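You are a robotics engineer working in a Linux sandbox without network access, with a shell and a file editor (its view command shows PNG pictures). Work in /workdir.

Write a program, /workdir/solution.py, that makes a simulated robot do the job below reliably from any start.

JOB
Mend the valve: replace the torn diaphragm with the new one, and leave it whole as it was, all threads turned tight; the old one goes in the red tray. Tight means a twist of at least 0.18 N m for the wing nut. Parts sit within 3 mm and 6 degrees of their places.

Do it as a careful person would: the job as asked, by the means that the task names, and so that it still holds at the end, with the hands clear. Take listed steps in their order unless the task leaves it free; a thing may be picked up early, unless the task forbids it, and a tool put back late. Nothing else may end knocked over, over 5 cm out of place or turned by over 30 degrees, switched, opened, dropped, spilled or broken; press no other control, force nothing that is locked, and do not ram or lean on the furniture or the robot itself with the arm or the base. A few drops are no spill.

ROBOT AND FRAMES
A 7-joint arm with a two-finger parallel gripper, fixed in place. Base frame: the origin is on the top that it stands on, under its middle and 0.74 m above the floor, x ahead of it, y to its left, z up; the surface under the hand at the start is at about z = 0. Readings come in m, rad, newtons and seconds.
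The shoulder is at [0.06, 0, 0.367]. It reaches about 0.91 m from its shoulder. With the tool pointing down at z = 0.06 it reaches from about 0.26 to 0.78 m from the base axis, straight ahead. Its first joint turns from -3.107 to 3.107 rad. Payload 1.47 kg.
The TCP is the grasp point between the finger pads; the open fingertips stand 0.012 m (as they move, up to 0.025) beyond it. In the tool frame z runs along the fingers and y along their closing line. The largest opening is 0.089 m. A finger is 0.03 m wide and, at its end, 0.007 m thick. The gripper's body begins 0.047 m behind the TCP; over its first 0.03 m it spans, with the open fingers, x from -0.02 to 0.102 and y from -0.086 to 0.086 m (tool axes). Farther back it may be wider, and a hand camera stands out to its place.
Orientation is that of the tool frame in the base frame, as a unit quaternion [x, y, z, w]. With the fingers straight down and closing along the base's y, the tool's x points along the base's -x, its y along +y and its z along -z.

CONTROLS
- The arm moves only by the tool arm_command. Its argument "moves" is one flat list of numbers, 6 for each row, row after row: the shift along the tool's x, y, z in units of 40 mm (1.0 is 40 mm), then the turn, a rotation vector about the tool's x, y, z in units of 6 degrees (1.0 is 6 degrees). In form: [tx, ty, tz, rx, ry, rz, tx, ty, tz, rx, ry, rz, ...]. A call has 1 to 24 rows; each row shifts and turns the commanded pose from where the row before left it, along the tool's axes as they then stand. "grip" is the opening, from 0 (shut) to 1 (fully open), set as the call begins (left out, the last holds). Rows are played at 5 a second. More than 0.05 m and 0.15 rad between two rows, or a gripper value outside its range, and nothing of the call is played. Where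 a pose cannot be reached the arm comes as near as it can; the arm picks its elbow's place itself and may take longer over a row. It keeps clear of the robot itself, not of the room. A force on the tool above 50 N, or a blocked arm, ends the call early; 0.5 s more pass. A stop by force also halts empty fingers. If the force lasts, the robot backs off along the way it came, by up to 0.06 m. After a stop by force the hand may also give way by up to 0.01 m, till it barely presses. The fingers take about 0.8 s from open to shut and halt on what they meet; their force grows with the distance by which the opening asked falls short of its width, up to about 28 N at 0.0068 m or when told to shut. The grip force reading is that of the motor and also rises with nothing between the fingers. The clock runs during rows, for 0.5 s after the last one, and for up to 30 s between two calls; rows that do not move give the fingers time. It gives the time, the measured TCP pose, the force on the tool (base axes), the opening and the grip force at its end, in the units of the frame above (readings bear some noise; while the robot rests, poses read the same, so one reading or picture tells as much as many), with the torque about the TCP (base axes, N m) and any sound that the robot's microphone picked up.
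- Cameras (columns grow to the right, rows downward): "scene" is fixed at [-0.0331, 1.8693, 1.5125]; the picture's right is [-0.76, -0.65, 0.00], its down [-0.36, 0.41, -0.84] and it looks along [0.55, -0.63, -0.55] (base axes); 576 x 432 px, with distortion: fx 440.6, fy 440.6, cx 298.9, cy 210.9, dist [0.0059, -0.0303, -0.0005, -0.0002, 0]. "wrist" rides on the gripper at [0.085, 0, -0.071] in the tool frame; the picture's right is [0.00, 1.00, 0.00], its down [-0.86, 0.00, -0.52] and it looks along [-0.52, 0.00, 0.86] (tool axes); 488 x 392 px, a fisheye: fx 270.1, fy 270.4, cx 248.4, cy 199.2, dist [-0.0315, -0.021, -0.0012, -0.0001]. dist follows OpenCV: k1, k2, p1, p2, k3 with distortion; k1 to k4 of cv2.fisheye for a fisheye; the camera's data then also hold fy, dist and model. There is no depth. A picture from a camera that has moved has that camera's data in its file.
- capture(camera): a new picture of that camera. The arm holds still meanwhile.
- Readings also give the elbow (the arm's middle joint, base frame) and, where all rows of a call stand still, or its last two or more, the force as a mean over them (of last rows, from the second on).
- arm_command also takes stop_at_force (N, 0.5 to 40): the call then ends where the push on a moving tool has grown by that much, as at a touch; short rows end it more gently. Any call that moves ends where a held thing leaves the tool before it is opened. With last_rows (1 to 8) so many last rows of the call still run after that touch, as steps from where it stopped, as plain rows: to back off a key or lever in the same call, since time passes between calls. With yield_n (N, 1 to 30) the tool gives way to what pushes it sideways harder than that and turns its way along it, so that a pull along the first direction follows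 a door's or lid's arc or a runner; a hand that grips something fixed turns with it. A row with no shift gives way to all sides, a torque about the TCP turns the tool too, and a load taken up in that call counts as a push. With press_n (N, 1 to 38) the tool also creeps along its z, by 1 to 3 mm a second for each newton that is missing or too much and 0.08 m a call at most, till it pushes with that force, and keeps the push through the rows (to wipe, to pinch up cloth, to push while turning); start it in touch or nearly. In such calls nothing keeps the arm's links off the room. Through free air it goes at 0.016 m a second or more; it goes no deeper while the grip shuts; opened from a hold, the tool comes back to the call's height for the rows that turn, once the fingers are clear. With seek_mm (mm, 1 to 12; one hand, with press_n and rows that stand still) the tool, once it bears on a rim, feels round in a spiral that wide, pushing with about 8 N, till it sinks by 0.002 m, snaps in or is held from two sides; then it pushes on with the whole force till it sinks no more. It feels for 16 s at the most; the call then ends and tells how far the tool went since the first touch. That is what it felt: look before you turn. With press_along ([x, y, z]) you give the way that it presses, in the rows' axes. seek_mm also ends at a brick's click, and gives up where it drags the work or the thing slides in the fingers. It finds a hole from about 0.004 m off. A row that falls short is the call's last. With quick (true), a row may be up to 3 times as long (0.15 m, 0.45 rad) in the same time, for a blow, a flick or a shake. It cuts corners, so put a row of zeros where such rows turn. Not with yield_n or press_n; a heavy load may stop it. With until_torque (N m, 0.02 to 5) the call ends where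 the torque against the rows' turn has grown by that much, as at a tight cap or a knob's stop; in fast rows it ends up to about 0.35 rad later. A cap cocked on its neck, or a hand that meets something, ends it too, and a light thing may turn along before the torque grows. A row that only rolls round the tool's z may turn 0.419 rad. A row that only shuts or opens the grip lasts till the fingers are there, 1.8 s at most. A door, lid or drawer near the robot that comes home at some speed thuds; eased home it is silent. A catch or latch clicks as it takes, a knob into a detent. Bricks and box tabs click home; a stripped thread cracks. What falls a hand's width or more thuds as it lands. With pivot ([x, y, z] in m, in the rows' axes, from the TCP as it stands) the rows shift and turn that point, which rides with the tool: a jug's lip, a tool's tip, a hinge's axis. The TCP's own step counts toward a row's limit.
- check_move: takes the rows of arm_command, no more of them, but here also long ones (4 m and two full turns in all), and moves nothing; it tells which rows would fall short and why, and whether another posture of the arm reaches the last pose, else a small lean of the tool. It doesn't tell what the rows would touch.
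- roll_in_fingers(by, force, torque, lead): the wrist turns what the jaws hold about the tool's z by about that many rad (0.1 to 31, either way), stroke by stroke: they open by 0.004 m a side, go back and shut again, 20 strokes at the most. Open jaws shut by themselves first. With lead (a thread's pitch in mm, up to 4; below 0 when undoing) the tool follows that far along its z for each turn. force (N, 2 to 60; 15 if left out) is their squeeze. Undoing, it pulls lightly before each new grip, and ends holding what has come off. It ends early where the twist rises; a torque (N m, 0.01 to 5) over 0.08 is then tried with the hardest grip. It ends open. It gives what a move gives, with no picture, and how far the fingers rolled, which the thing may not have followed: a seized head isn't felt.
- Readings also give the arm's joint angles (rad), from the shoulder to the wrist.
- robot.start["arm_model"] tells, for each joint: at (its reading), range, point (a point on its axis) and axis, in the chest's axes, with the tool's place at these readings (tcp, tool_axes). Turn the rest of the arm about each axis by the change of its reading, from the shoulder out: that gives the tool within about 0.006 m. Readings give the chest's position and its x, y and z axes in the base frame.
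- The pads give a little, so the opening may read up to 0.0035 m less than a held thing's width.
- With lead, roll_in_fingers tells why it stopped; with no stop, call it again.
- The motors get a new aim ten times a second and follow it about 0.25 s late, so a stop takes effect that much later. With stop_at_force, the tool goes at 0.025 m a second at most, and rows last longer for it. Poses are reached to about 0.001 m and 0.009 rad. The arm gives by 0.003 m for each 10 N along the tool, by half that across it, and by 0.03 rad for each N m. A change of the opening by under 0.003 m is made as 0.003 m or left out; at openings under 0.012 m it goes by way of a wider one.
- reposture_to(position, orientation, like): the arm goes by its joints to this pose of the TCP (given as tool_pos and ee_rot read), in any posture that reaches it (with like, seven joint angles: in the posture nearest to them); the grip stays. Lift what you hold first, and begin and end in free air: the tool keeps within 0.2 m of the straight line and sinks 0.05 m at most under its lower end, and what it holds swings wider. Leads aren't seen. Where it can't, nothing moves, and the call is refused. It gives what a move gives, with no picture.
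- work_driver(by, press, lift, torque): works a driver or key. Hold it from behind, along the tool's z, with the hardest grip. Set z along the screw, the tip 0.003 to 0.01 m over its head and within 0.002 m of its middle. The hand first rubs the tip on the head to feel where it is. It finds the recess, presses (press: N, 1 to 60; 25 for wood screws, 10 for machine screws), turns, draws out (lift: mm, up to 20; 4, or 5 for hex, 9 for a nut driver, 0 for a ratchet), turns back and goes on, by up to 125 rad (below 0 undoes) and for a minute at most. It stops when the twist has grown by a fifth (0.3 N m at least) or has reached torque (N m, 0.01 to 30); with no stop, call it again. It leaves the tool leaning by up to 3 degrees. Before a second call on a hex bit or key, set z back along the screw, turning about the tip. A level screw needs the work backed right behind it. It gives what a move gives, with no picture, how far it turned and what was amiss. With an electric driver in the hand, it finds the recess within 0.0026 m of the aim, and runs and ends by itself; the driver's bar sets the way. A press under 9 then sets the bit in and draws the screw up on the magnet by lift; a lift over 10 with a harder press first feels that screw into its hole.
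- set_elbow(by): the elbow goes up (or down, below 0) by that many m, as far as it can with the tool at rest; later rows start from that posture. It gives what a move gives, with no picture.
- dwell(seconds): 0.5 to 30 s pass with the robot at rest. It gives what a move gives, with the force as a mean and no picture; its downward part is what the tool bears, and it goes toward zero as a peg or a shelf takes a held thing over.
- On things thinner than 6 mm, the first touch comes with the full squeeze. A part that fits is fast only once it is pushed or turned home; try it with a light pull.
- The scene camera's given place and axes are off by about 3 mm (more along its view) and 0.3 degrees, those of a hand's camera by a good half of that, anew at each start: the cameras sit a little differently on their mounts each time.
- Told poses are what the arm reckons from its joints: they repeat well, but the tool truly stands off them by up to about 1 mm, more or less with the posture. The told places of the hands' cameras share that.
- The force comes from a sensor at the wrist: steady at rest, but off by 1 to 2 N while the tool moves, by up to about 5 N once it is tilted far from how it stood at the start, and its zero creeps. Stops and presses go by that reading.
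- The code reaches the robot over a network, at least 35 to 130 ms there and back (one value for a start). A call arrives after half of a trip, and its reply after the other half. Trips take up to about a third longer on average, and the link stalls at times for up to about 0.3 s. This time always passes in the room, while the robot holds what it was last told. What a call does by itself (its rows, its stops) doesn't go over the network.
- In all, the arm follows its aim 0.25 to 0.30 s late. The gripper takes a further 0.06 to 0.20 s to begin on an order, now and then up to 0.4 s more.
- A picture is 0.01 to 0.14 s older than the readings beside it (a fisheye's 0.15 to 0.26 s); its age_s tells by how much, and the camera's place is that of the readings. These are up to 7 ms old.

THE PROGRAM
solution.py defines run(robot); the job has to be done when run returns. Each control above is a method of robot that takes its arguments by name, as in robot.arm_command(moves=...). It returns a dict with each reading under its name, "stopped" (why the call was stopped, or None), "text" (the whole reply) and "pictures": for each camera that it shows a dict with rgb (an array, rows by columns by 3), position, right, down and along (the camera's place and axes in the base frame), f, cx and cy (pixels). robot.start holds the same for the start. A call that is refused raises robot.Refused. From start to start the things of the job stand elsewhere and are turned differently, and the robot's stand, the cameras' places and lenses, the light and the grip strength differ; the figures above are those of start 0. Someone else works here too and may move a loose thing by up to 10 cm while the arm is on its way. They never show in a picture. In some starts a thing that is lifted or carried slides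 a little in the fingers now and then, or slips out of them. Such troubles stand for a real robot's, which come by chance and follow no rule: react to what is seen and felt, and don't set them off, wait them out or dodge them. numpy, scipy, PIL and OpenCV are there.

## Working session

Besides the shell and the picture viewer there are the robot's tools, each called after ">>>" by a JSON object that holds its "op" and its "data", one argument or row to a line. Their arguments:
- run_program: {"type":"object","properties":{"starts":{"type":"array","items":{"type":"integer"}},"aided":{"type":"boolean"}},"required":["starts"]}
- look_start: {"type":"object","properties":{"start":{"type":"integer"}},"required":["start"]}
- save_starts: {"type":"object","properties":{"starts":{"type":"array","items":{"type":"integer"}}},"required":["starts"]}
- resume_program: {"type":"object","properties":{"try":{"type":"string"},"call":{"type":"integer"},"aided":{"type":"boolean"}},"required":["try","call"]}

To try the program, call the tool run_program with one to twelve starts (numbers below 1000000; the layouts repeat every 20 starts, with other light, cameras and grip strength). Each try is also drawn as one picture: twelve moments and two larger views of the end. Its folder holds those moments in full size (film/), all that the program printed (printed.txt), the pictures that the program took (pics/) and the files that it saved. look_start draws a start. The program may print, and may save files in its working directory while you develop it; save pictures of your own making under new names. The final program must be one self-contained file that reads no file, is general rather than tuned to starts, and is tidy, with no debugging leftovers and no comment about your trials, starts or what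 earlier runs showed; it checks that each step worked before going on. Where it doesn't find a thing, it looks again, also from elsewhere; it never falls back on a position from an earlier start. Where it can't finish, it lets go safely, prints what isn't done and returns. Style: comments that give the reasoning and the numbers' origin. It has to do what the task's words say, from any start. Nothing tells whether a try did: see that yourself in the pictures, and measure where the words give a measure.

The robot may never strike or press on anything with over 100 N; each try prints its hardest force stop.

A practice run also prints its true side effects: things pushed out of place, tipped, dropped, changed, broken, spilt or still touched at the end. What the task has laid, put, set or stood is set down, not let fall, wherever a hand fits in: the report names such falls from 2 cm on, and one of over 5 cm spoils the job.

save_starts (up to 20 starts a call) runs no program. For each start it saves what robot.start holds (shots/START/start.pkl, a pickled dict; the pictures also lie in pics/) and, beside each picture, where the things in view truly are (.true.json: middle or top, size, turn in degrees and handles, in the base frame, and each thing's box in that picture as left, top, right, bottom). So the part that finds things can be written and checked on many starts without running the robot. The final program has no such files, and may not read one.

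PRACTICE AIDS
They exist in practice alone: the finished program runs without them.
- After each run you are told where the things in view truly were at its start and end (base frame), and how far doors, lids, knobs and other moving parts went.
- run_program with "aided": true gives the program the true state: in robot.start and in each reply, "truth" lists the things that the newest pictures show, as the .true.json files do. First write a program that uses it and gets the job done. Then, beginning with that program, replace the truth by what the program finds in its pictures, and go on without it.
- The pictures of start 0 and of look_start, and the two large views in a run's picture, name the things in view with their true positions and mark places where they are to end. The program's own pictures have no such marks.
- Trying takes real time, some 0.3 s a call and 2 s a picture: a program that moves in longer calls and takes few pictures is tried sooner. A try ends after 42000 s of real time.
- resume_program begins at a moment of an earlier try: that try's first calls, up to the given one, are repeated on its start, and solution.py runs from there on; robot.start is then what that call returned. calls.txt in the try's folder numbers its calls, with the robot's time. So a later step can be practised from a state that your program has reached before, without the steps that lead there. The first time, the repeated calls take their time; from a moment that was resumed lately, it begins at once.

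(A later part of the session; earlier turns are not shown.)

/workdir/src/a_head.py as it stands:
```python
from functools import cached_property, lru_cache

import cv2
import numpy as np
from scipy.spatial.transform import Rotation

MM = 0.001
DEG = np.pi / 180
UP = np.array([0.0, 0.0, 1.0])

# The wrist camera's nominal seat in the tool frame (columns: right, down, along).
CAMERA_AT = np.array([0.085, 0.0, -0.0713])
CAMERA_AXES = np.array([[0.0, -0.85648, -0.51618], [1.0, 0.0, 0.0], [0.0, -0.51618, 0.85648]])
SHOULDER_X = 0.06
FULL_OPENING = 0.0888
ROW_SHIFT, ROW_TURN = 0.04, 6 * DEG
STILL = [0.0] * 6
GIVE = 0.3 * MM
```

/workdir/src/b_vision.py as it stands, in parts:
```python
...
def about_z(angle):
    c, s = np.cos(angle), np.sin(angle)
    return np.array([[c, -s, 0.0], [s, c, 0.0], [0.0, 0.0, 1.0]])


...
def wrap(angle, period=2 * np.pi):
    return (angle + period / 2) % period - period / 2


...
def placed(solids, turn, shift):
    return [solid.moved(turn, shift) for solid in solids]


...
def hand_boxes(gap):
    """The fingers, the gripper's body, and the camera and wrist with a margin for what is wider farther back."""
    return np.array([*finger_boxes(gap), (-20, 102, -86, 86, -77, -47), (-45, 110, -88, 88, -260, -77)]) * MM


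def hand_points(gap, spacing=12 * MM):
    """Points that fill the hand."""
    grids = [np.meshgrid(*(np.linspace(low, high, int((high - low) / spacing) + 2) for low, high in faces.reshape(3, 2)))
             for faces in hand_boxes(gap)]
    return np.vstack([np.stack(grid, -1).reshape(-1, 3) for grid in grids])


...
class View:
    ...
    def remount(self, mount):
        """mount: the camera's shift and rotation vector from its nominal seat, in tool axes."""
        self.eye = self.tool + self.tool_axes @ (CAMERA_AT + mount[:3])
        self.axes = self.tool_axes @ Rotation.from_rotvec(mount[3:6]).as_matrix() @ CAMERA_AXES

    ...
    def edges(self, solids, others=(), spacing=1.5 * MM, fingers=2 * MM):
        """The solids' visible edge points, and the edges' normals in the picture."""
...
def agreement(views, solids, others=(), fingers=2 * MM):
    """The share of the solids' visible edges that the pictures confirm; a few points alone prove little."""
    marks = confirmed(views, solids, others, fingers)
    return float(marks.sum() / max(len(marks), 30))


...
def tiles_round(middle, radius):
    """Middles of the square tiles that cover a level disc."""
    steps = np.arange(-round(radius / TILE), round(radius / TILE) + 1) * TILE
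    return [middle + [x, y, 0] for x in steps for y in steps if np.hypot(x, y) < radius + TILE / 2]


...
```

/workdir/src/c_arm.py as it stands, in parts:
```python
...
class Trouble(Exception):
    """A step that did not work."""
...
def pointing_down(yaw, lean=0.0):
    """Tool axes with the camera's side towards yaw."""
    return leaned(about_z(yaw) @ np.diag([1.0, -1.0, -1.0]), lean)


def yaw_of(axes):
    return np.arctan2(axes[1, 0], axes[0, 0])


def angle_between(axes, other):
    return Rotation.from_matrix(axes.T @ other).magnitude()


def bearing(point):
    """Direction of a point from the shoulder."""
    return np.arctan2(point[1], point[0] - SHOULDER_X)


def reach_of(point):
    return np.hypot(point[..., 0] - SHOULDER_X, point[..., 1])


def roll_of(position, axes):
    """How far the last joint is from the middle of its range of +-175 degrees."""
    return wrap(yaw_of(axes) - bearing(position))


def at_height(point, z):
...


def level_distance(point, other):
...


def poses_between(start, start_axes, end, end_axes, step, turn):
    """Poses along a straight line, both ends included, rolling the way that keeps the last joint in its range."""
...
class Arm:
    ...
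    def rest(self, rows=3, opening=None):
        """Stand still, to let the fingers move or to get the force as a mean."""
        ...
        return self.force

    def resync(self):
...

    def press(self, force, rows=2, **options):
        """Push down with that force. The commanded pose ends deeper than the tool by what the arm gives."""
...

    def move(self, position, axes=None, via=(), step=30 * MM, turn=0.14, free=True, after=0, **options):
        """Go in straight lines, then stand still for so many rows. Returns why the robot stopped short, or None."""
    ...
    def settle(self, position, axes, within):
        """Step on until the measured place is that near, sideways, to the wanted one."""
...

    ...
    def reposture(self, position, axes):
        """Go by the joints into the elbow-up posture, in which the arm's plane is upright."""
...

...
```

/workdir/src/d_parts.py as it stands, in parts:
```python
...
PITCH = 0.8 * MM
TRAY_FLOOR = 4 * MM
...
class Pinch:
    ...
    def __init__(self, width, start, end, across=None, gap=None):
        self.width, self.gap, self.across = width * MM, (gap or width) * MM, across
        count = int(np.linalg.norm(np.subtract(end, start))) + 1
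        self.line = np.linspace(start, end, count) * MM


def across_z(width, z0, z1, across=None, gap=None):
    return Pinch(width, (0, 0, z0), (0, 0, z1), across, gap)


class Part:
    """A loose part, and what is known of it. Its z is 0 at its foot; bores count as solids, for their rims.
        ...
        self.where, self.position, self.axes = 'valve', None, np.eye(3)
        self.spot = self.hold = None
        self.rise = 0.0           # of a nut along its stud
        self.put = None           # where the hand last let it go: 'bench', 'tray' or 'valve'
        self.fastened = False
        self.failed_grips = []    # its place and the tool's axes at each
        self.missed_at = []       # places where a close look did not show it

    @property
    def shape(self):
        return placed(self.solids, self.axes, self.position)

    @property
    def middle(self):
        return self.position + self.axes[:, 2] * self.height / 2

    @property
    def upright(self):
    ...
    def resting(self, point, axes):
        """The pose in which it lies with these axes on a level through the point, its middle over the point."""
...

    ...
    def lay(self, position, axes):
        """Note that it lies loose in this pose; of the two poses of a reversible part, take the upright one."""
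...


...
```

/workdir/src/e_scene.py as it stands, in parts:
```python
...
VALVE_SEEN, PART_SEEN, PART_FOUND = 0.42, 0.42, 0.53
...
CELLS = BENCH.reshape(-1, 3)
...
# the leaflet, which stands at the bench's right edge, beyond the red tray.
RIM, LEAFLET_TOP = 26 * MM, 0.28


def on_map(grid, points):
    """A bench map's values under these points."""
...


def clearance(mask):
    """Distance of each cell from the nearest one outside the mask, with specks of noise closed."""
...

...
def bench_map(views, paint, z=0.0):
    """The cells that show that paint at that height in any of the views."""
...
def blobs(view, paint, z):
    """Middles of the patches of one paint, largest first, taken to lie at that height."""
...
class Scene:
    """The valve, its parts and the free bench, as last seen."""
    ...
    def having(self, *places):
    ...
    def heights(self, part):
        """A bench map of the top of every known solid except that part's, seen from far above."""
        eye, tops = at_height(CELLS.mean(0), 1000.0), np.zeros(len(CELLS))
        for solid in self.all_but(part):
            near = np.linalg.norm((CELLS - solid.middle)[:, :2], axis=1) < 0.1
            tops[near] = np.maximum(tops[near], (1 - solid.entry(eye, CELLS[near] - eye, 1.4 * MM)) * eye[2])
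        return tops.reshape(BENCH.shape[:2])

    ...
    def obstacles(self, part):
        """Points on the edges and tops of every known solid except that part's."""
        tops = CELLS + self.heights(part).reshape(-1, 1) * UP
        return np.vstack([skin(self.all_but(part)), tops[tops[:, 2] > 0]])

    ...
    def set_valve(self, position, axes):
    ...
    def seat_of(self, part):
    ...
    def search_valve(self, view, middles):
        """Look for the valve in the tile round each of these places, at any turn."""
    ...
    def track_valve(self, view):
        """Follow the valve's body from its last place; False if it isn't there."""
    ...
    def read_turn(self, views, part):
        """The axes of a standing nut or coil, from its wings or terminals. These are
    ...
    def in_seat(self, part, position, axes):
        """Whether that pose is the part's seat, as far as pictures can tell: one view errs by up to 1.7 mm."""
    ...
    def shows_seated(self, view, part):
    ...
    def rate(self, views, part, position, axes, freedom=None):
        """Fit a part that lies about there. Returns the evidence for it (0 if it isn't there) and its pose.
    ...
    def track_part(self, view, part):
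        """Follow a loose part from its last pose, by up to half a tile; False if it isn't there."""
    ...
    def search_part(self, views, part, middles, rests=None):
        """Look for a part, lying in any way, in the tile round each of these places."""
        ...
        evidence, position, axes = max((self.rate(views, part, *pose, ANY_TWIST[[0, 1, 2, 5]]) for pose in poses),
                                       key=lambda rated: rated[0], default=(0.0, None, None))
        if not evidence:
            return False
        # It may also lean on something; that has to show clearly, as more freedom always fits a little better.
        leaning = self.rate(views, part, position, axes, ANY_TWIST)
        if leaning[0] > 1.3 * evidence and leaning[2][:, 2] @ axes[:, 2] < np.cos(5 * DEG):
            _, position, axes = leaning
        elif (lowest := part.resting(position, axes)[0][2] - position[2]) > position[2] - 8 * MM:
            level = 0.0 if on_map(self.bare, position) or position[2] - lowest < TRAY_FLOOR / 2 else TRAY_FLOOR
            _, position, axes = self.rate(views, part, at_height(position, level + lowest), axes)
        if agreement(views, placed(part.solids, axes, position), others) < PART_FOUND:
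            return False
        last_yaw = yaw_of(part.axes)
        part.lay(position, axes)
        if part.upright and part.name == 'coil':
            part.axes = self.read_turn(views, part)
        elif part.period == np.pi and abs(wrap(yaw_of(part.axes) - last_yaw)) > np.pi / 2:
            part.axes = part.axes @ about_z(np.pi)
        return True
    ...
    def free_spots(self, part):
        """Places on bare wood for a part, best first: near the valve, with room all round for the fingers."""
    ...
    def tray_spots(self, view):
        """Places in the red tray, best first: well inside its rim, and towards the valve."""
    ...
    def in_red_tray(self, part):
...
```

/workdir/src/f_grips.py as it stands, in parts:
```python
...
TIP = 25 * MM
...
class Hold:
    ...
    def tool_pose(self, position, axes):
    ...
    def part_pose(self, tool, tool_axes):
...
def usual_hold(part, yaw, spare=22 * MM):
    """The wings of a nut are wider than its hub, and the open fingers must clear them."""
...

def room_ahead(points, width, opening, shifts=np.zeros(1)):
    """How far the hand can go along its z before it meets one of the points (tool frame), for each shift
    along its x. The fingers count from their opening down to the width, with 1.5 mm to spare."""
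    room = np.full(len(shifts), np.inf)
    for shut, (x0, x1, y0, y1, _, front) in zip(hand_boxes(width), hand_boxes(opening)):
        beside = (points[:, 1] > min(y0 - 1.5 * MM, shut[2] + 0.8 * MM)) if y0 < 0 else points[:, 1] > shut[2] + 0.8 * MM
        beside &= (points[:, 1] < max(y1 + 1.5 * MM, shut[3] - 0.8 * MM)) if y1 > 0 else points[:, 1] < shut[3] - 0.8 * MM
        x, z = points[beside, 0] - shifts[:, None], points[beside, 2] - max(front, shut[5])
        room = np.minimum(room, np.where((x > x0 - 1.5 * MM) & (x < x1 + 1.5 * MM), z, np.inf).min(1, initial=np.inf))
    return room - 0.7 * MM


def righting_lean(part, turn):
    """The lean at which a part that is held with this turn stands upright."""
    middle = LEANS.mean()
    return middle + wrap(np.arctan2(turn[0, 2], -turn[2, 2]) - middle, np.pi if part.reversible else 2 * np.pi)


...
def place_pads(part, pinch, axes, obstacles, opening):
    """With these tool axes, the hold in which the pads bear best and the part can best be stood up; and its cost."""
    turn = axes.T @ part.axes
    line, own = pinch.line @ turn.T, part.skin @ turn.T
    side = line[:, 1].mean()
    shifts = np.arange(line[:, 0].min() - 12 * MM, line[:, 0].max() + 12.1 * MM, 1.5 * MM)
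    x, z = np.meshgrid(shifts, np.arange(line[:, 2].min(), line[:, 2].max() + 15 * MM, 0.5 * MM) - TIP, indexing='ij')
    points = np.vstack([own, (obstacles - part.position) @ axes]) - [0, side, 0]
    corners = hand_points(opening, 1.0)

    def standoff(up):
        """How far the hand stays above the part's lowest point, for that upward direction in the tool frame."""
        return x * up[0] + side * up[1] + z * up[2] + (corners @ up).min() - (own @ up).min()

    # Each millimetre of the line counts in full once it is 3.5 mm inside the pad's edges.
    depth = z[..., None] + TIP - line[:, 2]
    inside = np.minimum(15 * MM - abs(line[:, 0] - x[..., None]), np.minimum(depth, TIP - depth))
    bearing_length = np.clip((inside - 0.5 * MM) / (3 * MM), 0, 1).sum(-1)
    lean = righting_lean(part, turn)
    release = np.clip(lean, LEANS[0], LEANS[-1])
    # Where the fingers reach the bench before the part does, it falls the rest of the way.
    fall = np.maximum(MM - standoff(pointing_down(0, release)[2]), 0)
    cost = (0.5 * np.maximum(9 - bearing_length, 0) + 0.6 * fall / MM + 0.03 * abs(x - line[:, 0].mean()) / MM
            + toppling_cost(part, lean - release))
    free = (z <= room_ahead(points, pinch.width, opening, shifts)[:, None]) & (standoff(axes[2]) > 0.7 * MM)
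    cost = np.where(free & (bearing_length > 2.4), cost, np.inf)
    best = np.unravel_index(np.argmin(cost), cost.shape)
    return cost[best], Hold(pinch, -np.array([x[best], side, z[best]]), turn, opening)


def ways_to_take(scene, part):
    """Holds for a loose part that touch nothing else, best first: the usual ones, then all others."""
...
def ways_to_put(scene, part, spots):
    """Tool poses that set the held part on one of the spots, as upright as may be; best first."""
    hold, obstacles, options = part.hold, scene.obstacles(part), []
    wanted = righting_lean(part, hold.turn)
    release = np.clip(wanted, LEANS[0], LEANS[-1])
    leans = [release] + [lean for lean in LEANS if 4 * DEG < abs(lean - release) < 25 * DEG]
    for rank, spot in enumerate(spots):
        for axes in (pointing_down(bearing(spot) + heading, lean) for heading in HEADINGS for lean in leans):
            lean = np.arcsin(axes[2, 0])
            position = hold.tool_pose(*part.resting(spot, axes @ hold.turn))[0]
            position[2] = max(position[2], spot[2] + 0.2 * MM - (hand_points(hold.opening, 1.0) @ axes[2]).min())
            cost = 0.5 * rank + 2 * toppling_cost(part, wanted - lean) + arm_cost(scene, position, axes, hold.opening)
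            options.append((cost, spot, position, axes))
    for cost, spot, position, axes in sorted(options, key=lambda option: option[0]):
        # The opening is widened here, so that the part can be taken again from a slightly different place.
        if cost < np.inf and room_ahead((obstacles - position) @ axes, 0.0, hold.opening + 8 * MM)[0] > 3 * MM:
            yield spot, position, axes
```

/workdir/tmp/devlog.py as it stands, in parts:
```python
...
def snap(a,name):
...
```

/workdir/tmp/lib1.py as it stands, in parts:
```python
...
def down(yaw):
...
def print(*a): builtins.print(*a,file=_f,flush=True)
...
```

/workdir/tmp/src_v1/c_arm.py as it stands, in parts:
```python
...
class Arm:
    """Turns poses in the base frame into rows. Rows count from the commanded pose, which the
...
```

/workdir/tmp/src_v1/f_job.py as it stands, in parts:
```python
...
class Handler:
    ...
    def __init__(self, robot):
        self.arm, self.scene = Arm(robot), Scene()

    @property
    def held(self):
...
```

```bash
cd /workdir && cat tmp/t5.py && python3 - <<'E'
s=open('src/f_grips.py').read()
a=s.index('def room_ahead'); b=s.index('def righting_lean')
s=s[:a]+'''def room_ahead(points, width, opening, shifts=np.zeros(1)):
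    """How far the hand can go along its z before it meets one of the points (tool frame), for each shift
    along its x. The fingers count from their opening down to the width, with 1.5 mm to spare."""
    room, across = np.full(len(shifts), np.inf), abs(points[:, 1])
    for (*_, inner, _, _, shut_front), (x0, x1, _, outer, _, front) in zip(hand_boxes(width), hand_boxes(opening)):
        beside = points[(across > inner + 0.8 * MM) & (across < outer + 1.5 * MM)]
        x, z = beside[:, 0] - shifts[:, None], beside[:, 2] - max(front, shut_front)
        room = np.minimum(room, np.where((x > x0 - 1.5 * MM) & (x < x1 + 1.5 * MM), z, np.inf).min(1, initial=np.inf))
    return room - 0.7 * MM


def hand_depth(pinch, opening, up):
    """How far the hand reaches below the TCP, open or shut, with that direction of the tool frame upwards."""
    return -min((hand_points(gap, 1.0) @ up).min() for gap in (pinch.gap, opening))


'''+s[b:]
s=s.replace("    corners = hand_points(opening, 1.0)\n","")
s=s.replace("z * up[2] + (corners @ up).min() - (own @ up).min()","z * up[2] - hand_depth(pinch, opening, up) - (own @ up).min()")
s=s.replace("spot[2] + 0.2 * MM - (hand_points(hold.opening, 1.0) @ axes[2]).min())","spot[2] + 0.2 * MM + hand_depth(hold.pinch, hold.opening, axes[2]))")
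open('src/f_grips.py','w').write(s)
s=open('src/b_vision.py').read()
s=s.replace("def hand_points(gap","@lru_cache(maxsize=64)\ndef hand_points(gap")
open('src/b_vision.py','w').write(s)
s=open('src/e_scene.py').read()
a=s.index("        elif (lowest :="); b=s.index("        if agreement(views, placed(part.solids, axes, position), others) < PART_FOUND")
s=s[:a]+'''        else:
            # The heights of the bench and of the trays' floors are known better than they can be seen.
            foot = part.resting(np.zeros(3), axes)[0][2]
            level = 0.0 if on_map(self.bare, position) else TRAY_FLOOR
            if abs(position[2] - foot - level) < (2 * MM if level else 5 * MM):
                position = at_height(position, level + foot)
            _, position, axes = self.rate(views, part, position, axes)
'''+s[b:]
s=s.replace('''        tops = CELLS + self.heights(part).reshape(-1, 1) * UP
''','''        tops = CELLS + (self.heights(part).reshape(-1, 1) - ROUNDING) * UP
''')
s=s.replace("CELLS[near] - eye, 1.4 * MM)","CELLS[near] - eye, ROUNDING)")
s=s.replace('''RIM, LEAFLET_TOP = 26 * MM, 0.28
''','''RIM, LEAFLET_TOP = 26 * MM, 0.28
# Edges are rounded, so faces lie up to this far outside the solids that are fitted to the edges.
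ROUNDING = 1.4 * MM
''')
open('src/e_scene.py','w').write(s)
E
cat > src/g_handling.py <<'E'


# --------------------------------------------------------------------------
# Looking and handling
# --------------------------------------------------------------------------

SURVEY_SPOTS = [(0.47, -0.08), (0.47, 0.10), (0.40, -0.20), (0.58, -0.08), (0.38, 0.05), (0.56, -0.24)]
SURVEY_HEIGHT = 0.34
# From this far back the camera sees a part well, and the fingertips are clear of the tallest one.
HOVER = 42 * MM
# Parts are carried this far above what is under them: enough for one that slides in the fingers, and no long fall.
CLEARANCE = 14 * MM


class Missing(Trouble):
    """A thing that a thorough search did not find."""


def backed_off(pose, distance=HOVER):
    position, axes = pose
    return position - distance * axes[:, 2], axes


class Handler:
    """Finds, takes, carries and sets down parts."""

    def __init__(self, robot):
        self.arm, self.scene = Arm(robot), Scene()

    @property
    def held(self):
        return next(iter(self.scene.having('hand')), None)

    # ---- moving

    def check_hold(self):
        """Follow the held part with the hand, and make sure that it is still held as it was."""
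        arm, part = self.arm, self.held
        if not part:
            return
        part.position, part.axes = part.hold.part_pose(arm.position, arm.axes)
        if 'left the tool' in str(arm.now['stopped']):
            arm.rest(4)
        # The thinnest thing that the fingers can hold is a nut's wing, at 2.5 mm.
        if arm.gap < 1.2 * MM:
            part.where = 'lost'
            raise Trouble(f'the {part.name} has slipped out of the fingers')
        if part.hold.usual and not part.hold.pinch.matches(arm.gap):
            raise Trouble(f'the {part.name} has shifted in the fingers')

    def go(self, position, axes=None, via=(), **options):
        """A move through free air."""
        for route in (via, ()):
            stopped = self.arm.move(position, axes, route, **options)
            self.check_hold()
            if stopped:
                break
            if np.linalg.norm(self.arm.position - position) < 3 * MM:
                return
        raise Trouble(f'a move fell short ({stopped or "out of reach"})')

    def feel_towards(self, position, force=3.0, step=1.5 * MM):
        """Go on till something is touched; returns whether it was. The stop comes 0.25 s late,
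        so at 1.5 mm a row the push grows by about 6 N more."""
        stopped = self.arm.move(position, step=step, free=False, stop_at_force=force)
        self.check_hold()
        return bool(stopped)

    def safe_levels(self, poses, opening=None):
        """For each tool pose, the lowest height at which the hand and what it holds clear everything."""
        part, skyline = self.held, self.scene.skyline(self.held)
        points = [hand_points(round(gap, 3)) for gap in (self.arm.gap, opening or self.arm.gap)]
        points = np.vstack(points + ([part.hold.offset + part.skin @ part.hold.turn.T] if part else []))
        return np.array([(on_map(skyline, position + points @ axes.T) - points @ axes[2]).max() + CLEARANCE
                         for position, axes in poses])

    def route(self, position, axes, step, opening=None):
        """Poses on the way to there: up, round the robot as low as the things on the bench allow, and down."""
        start, start_axes = self.arm.aim, self.arm.aim_axes
        if level_distance(start, position) < 4 * MM and angle_between(axes, start_axes) < 6 * DEG:
            return []
        line = poses_between(start, start_axes, position, axes, 0.9 * step, 0.13)
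        reaches = np.linspace(reach_of(start), reach_of(position), len(line))
        bearings = np.linspace(bearing(start), bearing(position), len(line))
        arc = [(np.array([SHOULDER_X + r * np.cos(b), r * np.sin(b), point[2]]), turn)
               for r, b, (point, turn) in zip(reaches, bearings, line)]
        # The arm lags and cuts corners, so each pose is also as high as its neighbours must be.
        levels = np.pad(self.safe_levels(arc, opening), 1, mode='edge')
        return [(at_height(point, max(point[2], *levels[k:k + 3])), turn) for k, (point, turn) in enumerate(arc)]

    def travel(self, position, axes, opening=None):
        """Pictures are up to 0.26 s old, so the move ends with a row of rest."""
        step = 20 * MM if self.held else 35 * MM
        self.go(position, axes, self.route(position, axes, step, opening), step=step, opening=opening, after=1)

    def can_reach(self, pose, opening=None):
        """Whether the arm gets to that pose by way of the one that lies back along the fingers."""
        way = self.route(*backed_off(pose), 60 * MM, opening)
        return self.arm.reaches(*way[::len(way) // 6 + 1], backed_off(pose), pose)

    def straighten(self):
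        """Leans can leave the elbow off to one side, which costs reach and roll; bring it back."""
        arm = self.arm
        if abs(arm.now['joint angles'][2]) > 0.6 and not self.held:
            ahead = about_z(bearing(arm.aim))
            position = ahead[:, 0] * np.clip(reach_of(arm.aim), 0.35, 0.5) + [SHOULDER_X, 0, SURVEY_HEIGHT]
            self.travel(position, pointing_down(bearing(arm.aim)))
            arm.reposture(position, arm.aim_axes)

    # ---- looking

    def look(self):
        view, part = self.arm.look(), self.held
        if part:
            part.position, part.axes = part.hold.part_pose(view.tool, view.tool_axes)
        return view

    def look_down_on(self, point, height, roll=0.0):
        """A picture with that point near its middle. The camera looks back at 31 degrees."""
        ahead = min(0.6 * (height + 0.071) - 0.085, 0.04)
        position = at_height(point + about_z(bearing(point) + roll)[:, 0] * ahead, height)
        position += about_z(bearing(position))[:, 0] * (np.clip(reach_of(position), 0.28, 0.62) - reach_of(position))
        axes, opening = pointing_down(bearing(position) + roll), None if self.held else FULL_OPENING
        position[2] = max(height, self.safe_levels([(position, axes)], opening)[0])
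        self.travel(position, axes, opening)
        return self.look()

    def survey(self):
        """Find the valve, calibrate the camera on it, find the red tray and the spare, and share out the bare bench."""
        arm, scene = self.arm, self.scene
        self.go(at_height(arm.aim, max(arm.aim[2], SURVEY_HEIGHT)), opening=FULL_OPENING)
        arm.reposture(at_height(SURVEY_SPOTS[0], SURVEY_HEIGHT), pointing_down(0))
        views, spare = [], scene.parts['new diaphragm']
        for spot in SURVEY_SPOTS:
            self.go(at_height(spot, SURVEY_HEIGHT), pointing_down(0), after=1)
            view = self.look()
            views.append(view)
            if scene.position is None:
                scene.search_valve(view, blobs(view, 'yellow', 114 * MM)[:3])
            scene.red = bench_map(views, 'red', 12 * MM)
            if len(views) > 1 and scene.position is not None and clearance(scene.red).max() > 30 * MM:
                break
        if scene.position is None:
            raise Missing('the valve is not to be seen')
        self.calibrate()
        for view in views:
            view.remount(arm.mount)
        scene.bare = clearance(bench_map(views, 'wood')) > 0
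        if not any(scene.search_part([view], spare, blobs(view, 'blue', 15 * MM)[:12], spare.rests[:1]) for view in views):
            spare.position = (scene.position + [SHOULDER_X, 0, 0]) / 2
            self.find_part(spare)
        for part in sorted(scene.having('valve'), key=lambda part: -part.radius):
            if part.name != 'torn diaphragm':
                part.spot = next(iter(scene.free_spots(part)), None)

    def calibrate(self):
        """Views from four sides show how the camera sits; two from farther back pin its roll."""
        arm, scene = self.arm, self.scene
        for _ in range(3):
            views, middle = [], scene.position
            for roll, back, height in ((-90, 60, 200), (-135, 10, 160), (-45, 10, 160), (45, 10, 160),
                                       (135, 10, 160), (90, 60, 200)):
                yaw = bearing(middle) + roll * DEG
                self.go(at_height(middle - back * MM * about_z(yaw)[:, 0], height * MM), pointing_down(yaw), after=2)
                views.append(self.look())
            if scene.calibrate(views, arm.mount):
                for nut in scene.having('valve'):
                    if nut.is_nut:
                        scene.turn_on_seat(nut, yaw_of(scene.read_turn(views, nut)))
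                return
            arm.mount[:] = 0
            self.find_valve()
        raise Missing('the views of the valve do not agree')

    def find_valve(self):
        """Look for the valve anew, as it may have been moved by up to 0.1 m."""
        middle = self.scene.position
        self.go(at_height(self.arm.aim, max(self.arm.aim[2], 0.22)))
        for roll in (0, 90, -90):
            if self.scene.search_valve(self.look_down_on(middle, 0.22, roll * DEG), tiles_round(middle, 0.1)):
                return
        raise Missing('the valve is not to be seen')

    def hover_at_valve(self, pose_of, opening=None):
        """Go to a pose that depends on the valve's, and see the valve from there."""
        for _ in range(4):
            position, axes = pose_of()
            self.travel(position, axes, opening)
            view = self.look()
            if not self.scene.track_valve(view):
                self.find_valve()
            elif level_distance(pose_of()[0], position) < 4 * MM:
                return view
        raise Trouble('the valve does not stay in sight')

    def find_part(self, part):
        """Look for a part from three sides, first round its last place and then in widening rings:
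        a round part that falls can roll a long way. Patches of its paint are looked at first."""
        scene, last, visited = self.scene, at_height(part.position, 0), []
        stations = [last + radius * about_z(angle)[:, 0] for radius, count in ((0, 1), (0.16, 6), (0.32, 12))
                    for angle in np.arange(count) * 2 * np.pi / count]
        self.straighten()
        while stations:
            station = stations.pop(0)
            if visited and (station[0] < 0.1 or reach_of(station) > 0.72 or not -0.42 < station[1] < 0.36
                            or min(level_distance(station, place) for place in visited) < 70 * MM):
                continue
            visited.append(station)
            views = [self.look_down_on(station, 0.19, roll * DEG) for roll in (100, 0, -100)]
            patches = [at_height(patch, 0) for view in views
                       for patch in (blobs(view, part.paint, 12 * MM)[:3] if part.paint else [])]
            near = [patch for patch in patches if level_distance(patch, station) < 0.13]
            if scene.search_part(views, part, near) or scene.search_part(views, part, tiles_round(station, 0.11)):
                return
            if len(visited) < 6:
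                stations = patches + stations
        raise Missing(f'the {part.name} is not to be seen')

    # ---- taking

    def approach(self, part, hold):
        """Feel the way in along the fingers till they are round the part."""
        arm = self.arm
        position, axes = hold.tool_pose(part.position, part.axes)
        self.go(position + axes[:, 2] * ((arm.aim - position) @ axes[:, 2]), axes)
        if not self.feel_towards(position, 4.0, 2.5 * MM):
            return arm.settle(position, axes, 0.5 * MM)
        # A touch just short of the goal is the fingertips on what the part lies on.
        if np.linalg.norm(arm.position - position) > 2.5 * MM:
            raise Trouble(f'something is in the way to the {part.name}')
        self.go(arm.aim + 0.8 * MM * UP)

    def close_on(self, part, hold):
        """Shut the fingers; they centre the part between them."""
        arm = self.arm
        self.idle_force, self.idle_twist = arm.force, arm.twist
        arm.rest(5, 0.0)
        if not hold.pinch.matches(arm.gap):
            arm.rest(4, hold.opening)
            raise Trouble(f'the {part.name} is not between the fingers')
        hold.offset[::2] = ((part.position - arm.position) @ arm.axes)[::2]
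        part.hold = hold

    def lift(self, part):
        """Draw a gripped part straight back. The valve is loose and weighs only 14.5 N,
        so a part that sticks in it would take it along."""
        arm, was = self.arm, part.where
        seat = self.scene.seat_of(part)[0]
        engaged = seat[2] + part.entry - part.position[2] if level_distance(part.position, seat) < 10 * MM else 0.0
        start = arm.aim, arm.aim_axes
        part.where, part.put, part.fastened = 'hand', None, False
        arm.move(*backed_off(start, 6 * MM), step=MM, free=False, after=2)
        self.check_hold()
        stuck = arm.force[2] - self.idle_force[2] < -7
        if stuck or self.feel_towards(backed_off(start, max(engaged + 5 * MM, 12 * MM))[0], 7.0, 4 * MM):
            arm.move(*start, step=2 * MM, free=False, stop_at_force=20)
            self.check_hold()
            arm.rest(4, part.hold.opening)
            part.where = 'valve' if was == 'valve' else 'lost'
            raise Trouble(f'the {part.name} sticks')

    def pick_up(self, part):
        """Take a loose part. Someone may move it as the hand comes, so it is looked at up to the last moment."""
        arm, scene = self.arm, self.scene
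        hold = next((hold for hold in islice(ways_to_take(scene, part), 60)
                     if self.can_reach(hold.tool_pose(part.position, part.axes), hold.opening)), None)
        if hold is None:
            part.where = 'lost'
            raise Trouble(f'the hand cannot get at the {part.name}')
        place, axes = part.position, hold.tool_pose(part.position, part.axes)[1]
        part.failed_grips.append((place, axes))
        self.travel(*backed_off(hold.tool_pose(part.position, part.axes)), hold.opening)
        if not scene.track_part(self.look(), part) or np.linalg.norm(part.position - place) > 6 * MM:
            part.where = 'lost'
            part.missed_at.append(place)
            part.failed_grips.pop()
            raise Trouble(f'the {part.name} is not where it was')
        part.where, place = 'lost', part.position
        self.approach(part, hold)
        if not scene.track_part(self.look(), part) or np.linalg.norm(part.position - place) > 3 * MM:
            raise Trouble(f'the {part.name} has moved')
        self.close_on(part, hold)
        self.lift(part)
        part.failed_grips, part.missed_at = [], []

    # ---- putting down

    def let_go(self, part):
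        """Ease off the push, open and draw back. The arm gives 0.3 mm a newton."""
        arm = self.arm
        arm.move(arm.aim + np.clip(arm.now['force'][2] - 1.0, 0, 8) * GIVE * UP, free=False)
        self.check_hold()
        part.where = 'lost'
        arm.rest(4, part.hold.opening)
        self.go(*backed_off((arm.position, arm.aim_axes)), step=15 * MM, after=1)

    def set_down(self, part, spots, place):
        """Stand the held part on one of the spots, and see it stand there."""
        scene = self.scene
        way = next((way for way in islice(ways_to_put(scene, part, spots), 60) if self.can_reach(way[1:])), None)
        if way is None:
            raise Trouble(f'the hand has no room to set the {part.name} down')
        spot, position, axes = way
        self.travel(position + (CLEARANCE if part.hold.usual else 25 * MM) * UP, axes)
        if not self.feel_towards(position - 8 * MM * UP):
            raise Trouble(f'nothing is under the {part.name}')
        self.let_go(part)
        part.put = place
        if place == 'bench':
            part.spot = spot
        # One that was let go with a tilt has toppled, and has to be searched for.
        if abs(part.axes[2, 2]) > np.cos(8 * DEG):
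            part.lay(part.position, part.axes)
            part.position, part.axes = at_height(part.position, spot[2]), about_z(yaw_of(part.axes))
            if not scene.track_part(self.look(), part):
                part.where = 'lost'

    def discard(self, part):
        scene = self.scene
        middle = scene.red_tray if scene.red.any() else scene.position
        for roll in (0, 50, -50):
            spots = scene.tray_spots(self.look_down_on(middle, 0.16 + abs(roll) * 2 * MM, roll * DEG))
            if spots:
                return self.set_down(part, spots, 'tray')
        raise Trouble('the red tray is not to be seen')
E
cat > src/h_job.py <<'E'


# --------------------------------------------------------------------------
# The repair
# --------------------------------------------------------------------------

# The fingers close on a nut's hub, and turn this far before its wings bear on them.
WING_LAG = 18 * DEG
# 0.18 N m is asked for; the loose valve begins to turn on the bench at about 0.3 N m.
TIGHT = 0.235


class Repair(Handler):
    """Takes the valve apart and puts it together again."""

    def __init__(self, robot):
        super().__init__(robot)
        self.unsettled = False
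        self.axis = None

    def heading_at(self, part):
        """The hand's yaw over a part's seat: the coil, nuts and bracket set it, and the round
        parts are taken from the side, where both studs are in view."""
        scene = self.scene
        along = yaw_of(scene.seat_of(part)[1]) if part.period else yaw_of(scene.axes) + np.pi / 2
        return bearing(scene.position) + wrap(along - bearing(scene.position), np.pi)

    def look_at_seat(self, part):
        """Bring the open hand over a part on the valve; returns the picture from there."""
        def above():
            return backed_off(usual_hold(part, self.heading_at(part)).tool_pose(part.position, part.axes))
        return self.hover_at_valve(above, usual_hold(part, 0.0).opening)

    def grip_on_valve(self, part):
        self.look_at_seat(part)
        hold = usual_hold(part, self.heading_at(part))
        self.axis = hold.tool_pose(part.position, part.axes)[0]
        part.failed_grips.append((part.position, self.arm.aim_axes))
        # After two vain tries it is not as it is thought to be. A nut can't have left its stud.
        if len(part.failed_grips) > 2 and not part.is_nut:
            part.where, part.failed_grips = 'lost', []
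            raise Trouble(f'the {part.name} is not in its seat')
        self.approach(part, hold)
        self.close_on(part, hold)
        part.failed_grips = []

    def take_from_valve(self, part):
        self.grip_on_valve(part)
        if part.is_nut:
            self.unscrew(part)
        self.lift(part)

    # ---- wing nuts

    def turn_nut(self, nut, roll, **options):
        """With the hub held, roll the hand to there and follow the thread; returns whether it was stopped."""
        arm = self.arm
        before = roll_of(self.axis, arm.aim_axes)
        climb = max((roll - before) / (2 * np.pi) * PITCH, -max(nut.rise, 0.0))
        stopped = arm.move(self.axis + climb * UP, pointing_down(bearing(self.axis) + roll), free=False, **options)
        nut.rise += (roll_of(self.axis, arm.axes) - before) / (2 * np.pi) * PITCH
        self.axis[2] += climb
        self.scene.turn_on_seat(nut, yaw_of(arm.axes) - np.sign(roll - before) * WING_LAG)
        return bool(stopped)

    def regrip(self, nut, back):
        """Open, roll half a turn back round the nut and take its hub again."""
        arm = self.arm
        # A grip beside the stud's axis shows as a side force; the arm gives 0.15 mm a newton across.
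        self.axis[:2] += np.clip((arm.force - self.idle_force)[:2] * 0.06 * MM, -0.5 * MM, 0.5 * MM)
        self.axis[2] = nut.seat[2] + max(nut.rise, 0.0) + nut.tips + TIP
        axes = about_z(back * np.pi) @ arm.aim_axes
        arm.rest(1, nut.hold.opening)
        if arm.move(arm.aim, axes, turn=0.4, after=1):
            raise Trouble(f'the fingers caught on the {nut.name}')
        arm.settle(self.axis, axes, 0.6 * MM)
        self.close_on(nut, nut.hold)

    def unscrew(self, nut):
        """Half turns anticlockwise, till a light pull lifts the nut."""
        arm = self.arm
        for _ in range(20):
            if self.turn_nut(nut, 90 * DEG):
                raise Trouble(f'the {nut.name} does not turn')
            if nut.rise > nut.proud - 0.3 * MM:
                start = arm.position[2]
                for _ in range(8):
                    arm.move(arm.aim + MM * UP, free=False, after=3)
                    if arm.force[2] - self.idle_force[2] < -2.5:
                        break
                    if arm.position[2] - start > 3 * MM:
                        nut.hold, nut.rise = usual_hold(nut, yaw_of(arm.axes)), nut.proud
                        return
                arm.move(self.axis, free=False)
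            self.regrip(nut, -1)
        raise Trouble(f'the {nut.name} does not come off')

    def tighten(self, nut):
        """Small turns till the twist stands at TIGHT; False if the wrist runs out of roll first.
        The twist relaxes as the nut gives, so one that lasts is less than the nut has taken."""
        arm = self.arm
        while roll_of(self.axis, arm.aim_axes) > -150 * DEG:
            twists = []
            while len(twists) < 3 and min(twists, default=TIGHT) >= TIGHT:
                arm.rest(2)
                twists.append(arm.twist - self.idle_twist)
            if min(twists) >= TIGHT:
                return True
            # The twist grows by about 0.008 N m a degree.
            step = np.clip((TIGHT + 0.015 - max(twists)) / 0.008, 2, 10) * DEG
            if self.turn_nut(nut, roll_of(self.axis, arm.aim_axes) - step):
                raise Trouble(f'the hand was stopped at the {nut.name}')
        return False

    def screw_on(self, nut):
        """Half turns clockwise till the nut seats, then tighten it."""
        arm = self.arm
        for _ in range(18):
            seated = self.turn_nut(nut, -90 * DEG, until_torque=0.1) or arm.twist - self.idle_twist > 0.1
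            if seated and self.tighten(nut):
                break
            self.regrip(nut, 1)
        else:
            nut.rise = nut.proud
            self.take_off_again(nut, 'does not run down')
        if nut.rise > 1.2 * MM:
            self.take_off_again(nut, 'binds before it is down')
        nut.rise, nut.fastened = 0.0, True
        arm.rest(4, nut.hold.opening)
        self.go(arm.position + HOVER * UP)

    # ---- the cap

    def press_home(self, cap):
        """Push the cap on with the shut fingertips, harder each time, till it is heard to snap."""
        arm = self.arm
        for force in (18, 28, 38):
            if 'snap' in arm.sounds:
                break
            self.look_at_seat(cap)
            top = cap.position + (cap.height + TIP) * UP
            self.go(top + 8 * MM * UP, opening=0.0, after=4)
            if not self.feel_towards(top - 3 * MM * UP):
                cap.where = 'lost'
                raise Trouble('the cap is not under the fingertips')
            arm.press(force, 12)
            self.go(top + 20 * MM * UP)
        if 'snap' not in arm.sounds:
            self.grip_on_valve(cap)
            self.take_off_again(cap, 'does not snap home')
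        cap.fastened = True

    def take_off_again(self, part, complaint):
        if part.is_nut:
            self.unscrew(part)
        self.lift(part)
        raise Trouble(f'the {part.name} {complaint}')

    # ---- fitting

    def seat_pose(self, part):
        """The tool pose that puts the held part in its seat; a nut's leaves the wrist half a turn to go."""
        position, axes = self.scene.seat_of(part)
        position[2] = part.seat[2] + part.proud
        if part.is_nut or not part.period:
            yaw = bearing(position) + 90 * DEG if part.is_nut else self.heading_at(part)
            axes = pointing_down(yaw) @ part.hold.turn
        return part.hold.tool_pose(position, axes)

    def insert(self, part):
        """Lower the held part into its seat. Where it catches on a rim, it stands 3 mm or more too high:
        a push lets the chamfers work, and if that fails the hand feels round for the way in."""
        arm = self.arm

        def above():
            position, axes = self.seat_pose(part)
            return at_height(position, self.safe_levels([(position, axes)])[0]), axes
        self.hover_at_valve(above)
        position, axes = self.seat_pose(part)
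        entrance = position + (part.entry - part.proud + 7 * MM) * UP
        self.go(at_height(position, arm.aim[2]), axes)
        if self.feel_towards(entrance, 4.0, 4 * MM):
            raise Trouble(f'something is in the way of the {part.name}')
        arm.settle(entrance, axes, 0.3 * MM)
        for _ in range(3):
            if not self.feel_towards(position - 4 * MM * UP):
                raise Trouble(f'the {part.name} meets no seat')
            for options in ({}, {'seek_mm': 3}):
                if arm.position[2] - position[2] > (1.8 if options else 0.8) * MM:
                    arm.press(6, **options)
                    self.check_hold()
            if arm.position[2] - position[2] <= 1.8 * MM:
                return
        raise Trouble(f'the {part.name} does not go into its place')

    def fit(self, part):
        arm, scene = self.arm, self.scene
        arm.sounds = ''
        self.insert(part)
        if part.is_nut:
            part.where, part.rise, self.axis = 'valve', part.proud, arm.position
            return self.screw_on(part)
        self.let_go(part)
        part.where = part.put = 'valve'
        scene.set_valve(scene.position, scene.axes)
        self.check_seat(part)

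    def check_seat(self, part):
        """See that a part sits in its seat. Nothing but the hand has set the coil's turn, so that is measured."""
        scene = self.scene
        view = self.look_at_seat(part)
        if not scene.shows_seated(view, part):
            part.where = 'lost'
        elif part.name == 'coil':
            roll = roll_of(self.arm.aim, self.arm.aim_axes)
            self.travel(self.arm.aim, about_z(-np.copysign(np.pi / 2, roll)) @ self.arm.aim_axes)
            axes = scene.read_turn([view, self.look()], part)
            if not scene.in_seat(part, part.position, axes):
                part.lay(part.position, axes)

    # ---- the order of work

    def arrived(self, part, goal):
        if goal == 'valve':
            return part.where == 'valve' and (part.fastened or not part.proud)
        if goal == 'tray':
            return part.where == 'loose' and part.put == 'tray' and self.scene.in_red_tray(part)
        return (part.where == 'loose' and part.upright and part.spot is not None
                and level_distance(part.position, part.spot) < 20 * MM)

    def locate(self, part, goal):
        """Find a lost part. If it fell on the open valve, it may have upset what was already in there."""
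        scene = self.scene
        over_valve = level_distance(part.position, scene.position) < 50 * MM
        try:
            self.find_part(part)
        except Missing:
            # A part that was felt to go home, and shows nowhere else, is there but hard to see.
            if part.put != 'valve':
                raise
            part.lay(*scene.seat_of(part))
        if not part.is_nut and scene.in_seat(part, part.position, part.axes):
            part.where = 'valve'
            scene.set_valve(scene.position, scene.axes)
        if goal == 'valve' and over_valve and scene.parts['bonnet'].where != 'valve':
            for other in scene.having('valve'):
                if other is not part:
                    self.check_seat(other)

    def advance(self, part, goal):
        """One step towards having the part on the bench, in the red tray or on the valve.
        A part that can't be taken in the usual hold is first stood on a free spot."""
        if part.where == 'lost':
            return self.locate(part, goal)
        if part.where == goal == 'valve':
            if not part.is_nut:
                return self.press_home(part)
            self.grip_on_valve(part)
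            return self.screw_on(part)
        if part.where == 'valve':
            self.take_from_valve(part)
        elif part.where == 'loose':
            self.pick_up(part)
        if goal == 'bench' or not part.hold.usual:
            self.set_down(part, self.scene.free_spots(part), 'bench')
        elif goal == 'tray':
            self.discard(part)
        else:
            self.fit(part)

    def get_clear(self):
        """After a step that failed, bring the hand into free air. A hold that has failed is not trusted again."""
        arm, part = self.arm, self.held
        arm.resync()
        if part:
            part.hold.usual = False
        else:
            arm.rest(4, max(arm.gap, 36 * MM))
        self.feel_towards(backed_off((arm.aim, arm.aim_axes), 20 * MM)[0], 10.0, 5 * MM)
        level = self.safe_levels([(arm.aim, arm.aim_axes)])[0] if part else 0.17
        self.feel_towards(at_height(arm.aim, max(arm.aim[2], level)), 10.0, 5 * MM)
        self.unsettled = False

    def work_through(self, steps):
        """Work on the first of the steps (part, goal) that isn't done, till all are. A part that is off the valve
        but can't be got where it should go is left for later, as the rest may make room."""
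        effort, left = Counter(), set()
        while pending := [(part, goal) for part, goal in steps if part not in left and not self.arrived(part, goal)]:
            part, goal = pending[0]
            effort[part] += 1
            try:
                if self.unsettled:
                    self.get_clear()
                self.advance(part, goal)
            except Trouble as trouble:
                print(f'Setback: {trouble}.')
                self.unsettled = True
                effort[part] += 10 * isinstance(trouble, Missing)
            if effort[part] > 30 and not self.arrived(part, goal):
                if goal == 'valve' or part.where in ('valve', 'hand'):
                    raise Trouble(f'the {part.name} cannot be brought to the {goal}')
                left.add(part)

    def mend(self):
        """The leaflet's order, backwards and then forwards."""
        *outer, torn, spare = self.scene.parts.values()
        self.survey()
        self.work_through([(part, 'bench') for part in outer] + [(torn, 'tray')])
        # The spare has only been seen from afar.
        spare.where = 'lost'
        self.work_through([(part, 'valve') for part in [spare, *outer[::-1]]])
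        if torn.where == 'loose' and not self.scene.track_part(self.look_down_on(torn.position, 0.12), torn):
            torn.where = 'lost'
        self.work_through([(torn, 'tray')])

    def withdraw(self):
        """Put down what is still held, and take the open hand up and away from the work."""
        arm, part = self.arm, self.held
        if self.unsettled or part:
            self.get_clear()
        if part:
            try:
                self.set_down(part, self.scene.free_spots(part), 'bench')
            except Trouble:
                if self.held:
                    self.feel_towards(at_height(arm.aim, 0.0), 4.0, 3 * MM)
                    self.let_go(part)
        self.go(at_height(arm.aim, max(arm.aim[2], 0.2)))
        self.go(at_height(arm.aim, SURVEY_HEIGHT), opening=FULL_OPENING)

    def unfinished(self):
        *outer, torn, spare = self.scene.parts.values()
        notes = [] if self.arrived(torn, 'tray') else ['the torn diaphragm has not been laid in the red tray']
        if torn.where == 'valve':
            outer = [part for part in outer if part.where != 'valve' or part.rise]
        return notes + [f'the {part.name} is not {"fastened" if part.where == "valve" else "in its place"}'
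                        for part in [spare, *outer[::-1]] if not self.arrived(part, 'valve')]


def run(robot):
    repair = Repair(robot)
    for stage in (repair.mend, repair.withdraw):
        try:
            stage()
        except Trouble as trouble:
            print(f'Stopped: {trouble}.')
    notes = repair.unfinished()
    print('Not done: ' + '; '.join(notes) + '.' if notes else 'The valve is mended.')
E
python3 - <<'E'
s=open('/workdir/src/a_head.py').read()
s=s.replace("from functools import cached_property, lru_cache\n","from collections import Counter\nfrom functools import cached_property, lru_cache\nfrom itertools import islice\n")
open('/workdir/src/a_head.py','w').write(s)
s=open('/workdir/src/d_parts.py').read()
s=s.replace('''        self.line = np.linspace(start, end, count) * MM
''','''        self.line = np.linspace(start, end, count) * MM

    def matches(self, gap):
        """Whether the fingers read as they should in this hold; how far rubber gives depends on the grip's strength."""
        if self.gap < self.width:
            return self.gap / 2 < gap < self.width
        return abs(gap - self.gap) < 1.6 * MM
''')
open('/workdir/src/d_parts.py','w').write(s)
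s=open('/workdir/src/e_scene.py').read()
s=s.replace('''    @property
    def valve_model(self):''','''    def turn_on_seat(self, nut, yaw):
        nut.seat_yaw = yaw - yaw_of(self.axes)
        nut.position, nut.axes = self.seat_of(nut)

    @property
    def valve_model(self):''')
open('/workdir/src/e_scene.py','w').write(s)
s=open('/workdir/src/g_handling.py').read()
s=s.replace('''        self.arm, self.scene = Arm(robot), Scene()
''','''        self.arm, self.scene = Arm(robot), Scene()
        self.idle_force, self.idle_twist = self.arm.force, self.arm.twist
''')
open('/workdir/src/g_handling.py','w').write(s)
E
```

```text
exec(open('/workdir/tmp/drops.py').read())
import time
C=cases(); sel=C[int(sys.argv[1])::int(sys.argv[2])]; ims=[]
if len(sys.argv)>3: sel=[c for c in C if sys.argv[3] in c['name']][int(sys.argv[1])::int(sys.argv[2])]
for c in sel:
    d=c['ds'][-1]; sc=Scene(); sc.position,sc.axes=d['valve']; sc.bare=bench_map([load(c['run']+'/p00%d.pkl'%k)['view'] for k in (1,2)],'wood')
    for n,p in d['parts'].items():
        P=sc.parts[n]; P.where={'bench':'loose'}.get(p['where'],p['where']); P.position,P.axes,P.seat_yaw=p['position'],p['axes'],p['seat_yaw']
    try: known=pickle.load(open('/workdir/tmp/known.pk','rb'))
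    except: known={}
    for (r,n),pose in known.items():
        if r==c['run'] and n!=c['name'] and n!='new diaphragm' and sc.parts[n].where=='lost': sc.parts[n].where='loose'; sc.parts[n].position,sc.parts[n].axes=pose
    part=sc.parts[c['name']]; views=[x['view'] for x in c['ds']]; t0=time.time(); m=np.array(c['t']['centre'])
    mids=[b for v in views for b in blobs(v,part.paint,10*MM)[:2]] if part.paint else tiles_round(part.position,0.12)
    d0=np.linalg.norm((m-part.position)[:2])
    ok=sc.search_part(views,part,mids)
    mid=part.middle+part.axes[:,0]*0.005*(part.name=='coil')
    wrong=max([e for e,p,a in sc.debug if np.linalg.norm(p+a[:,2]*part.height/2-m)>.012],default=0)
    ag=agreement(views,part.shape,sc.all_but(part))
    print(c['run'][-7:],c['name'][:12].ljust(12),'d%3.0f'%(d0*1e3),'z%2.0f'%(m[2]*1e3),ok,'err',((mid-m)*1e3).round(1),'tilt %d/%.0f'%(c['t']['tilt'],np.degrees(np.arccos(min(1,part.axes[2,2])))),'ag %.2f ev %.0f wrong %.0f'%(ag,max(e for e,_,_ in sc.debug),wrong),'%.0fs'%(time.time()-t0),flush=True)
    if ok and np.linalg.norm(mid-m)<.006: pickle.dump((part.position,part.axes),open('/workdir/tmp/kn_%s_%s.pk'%(c['run'].split('/')[-1],c['name']),'wb'))
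```

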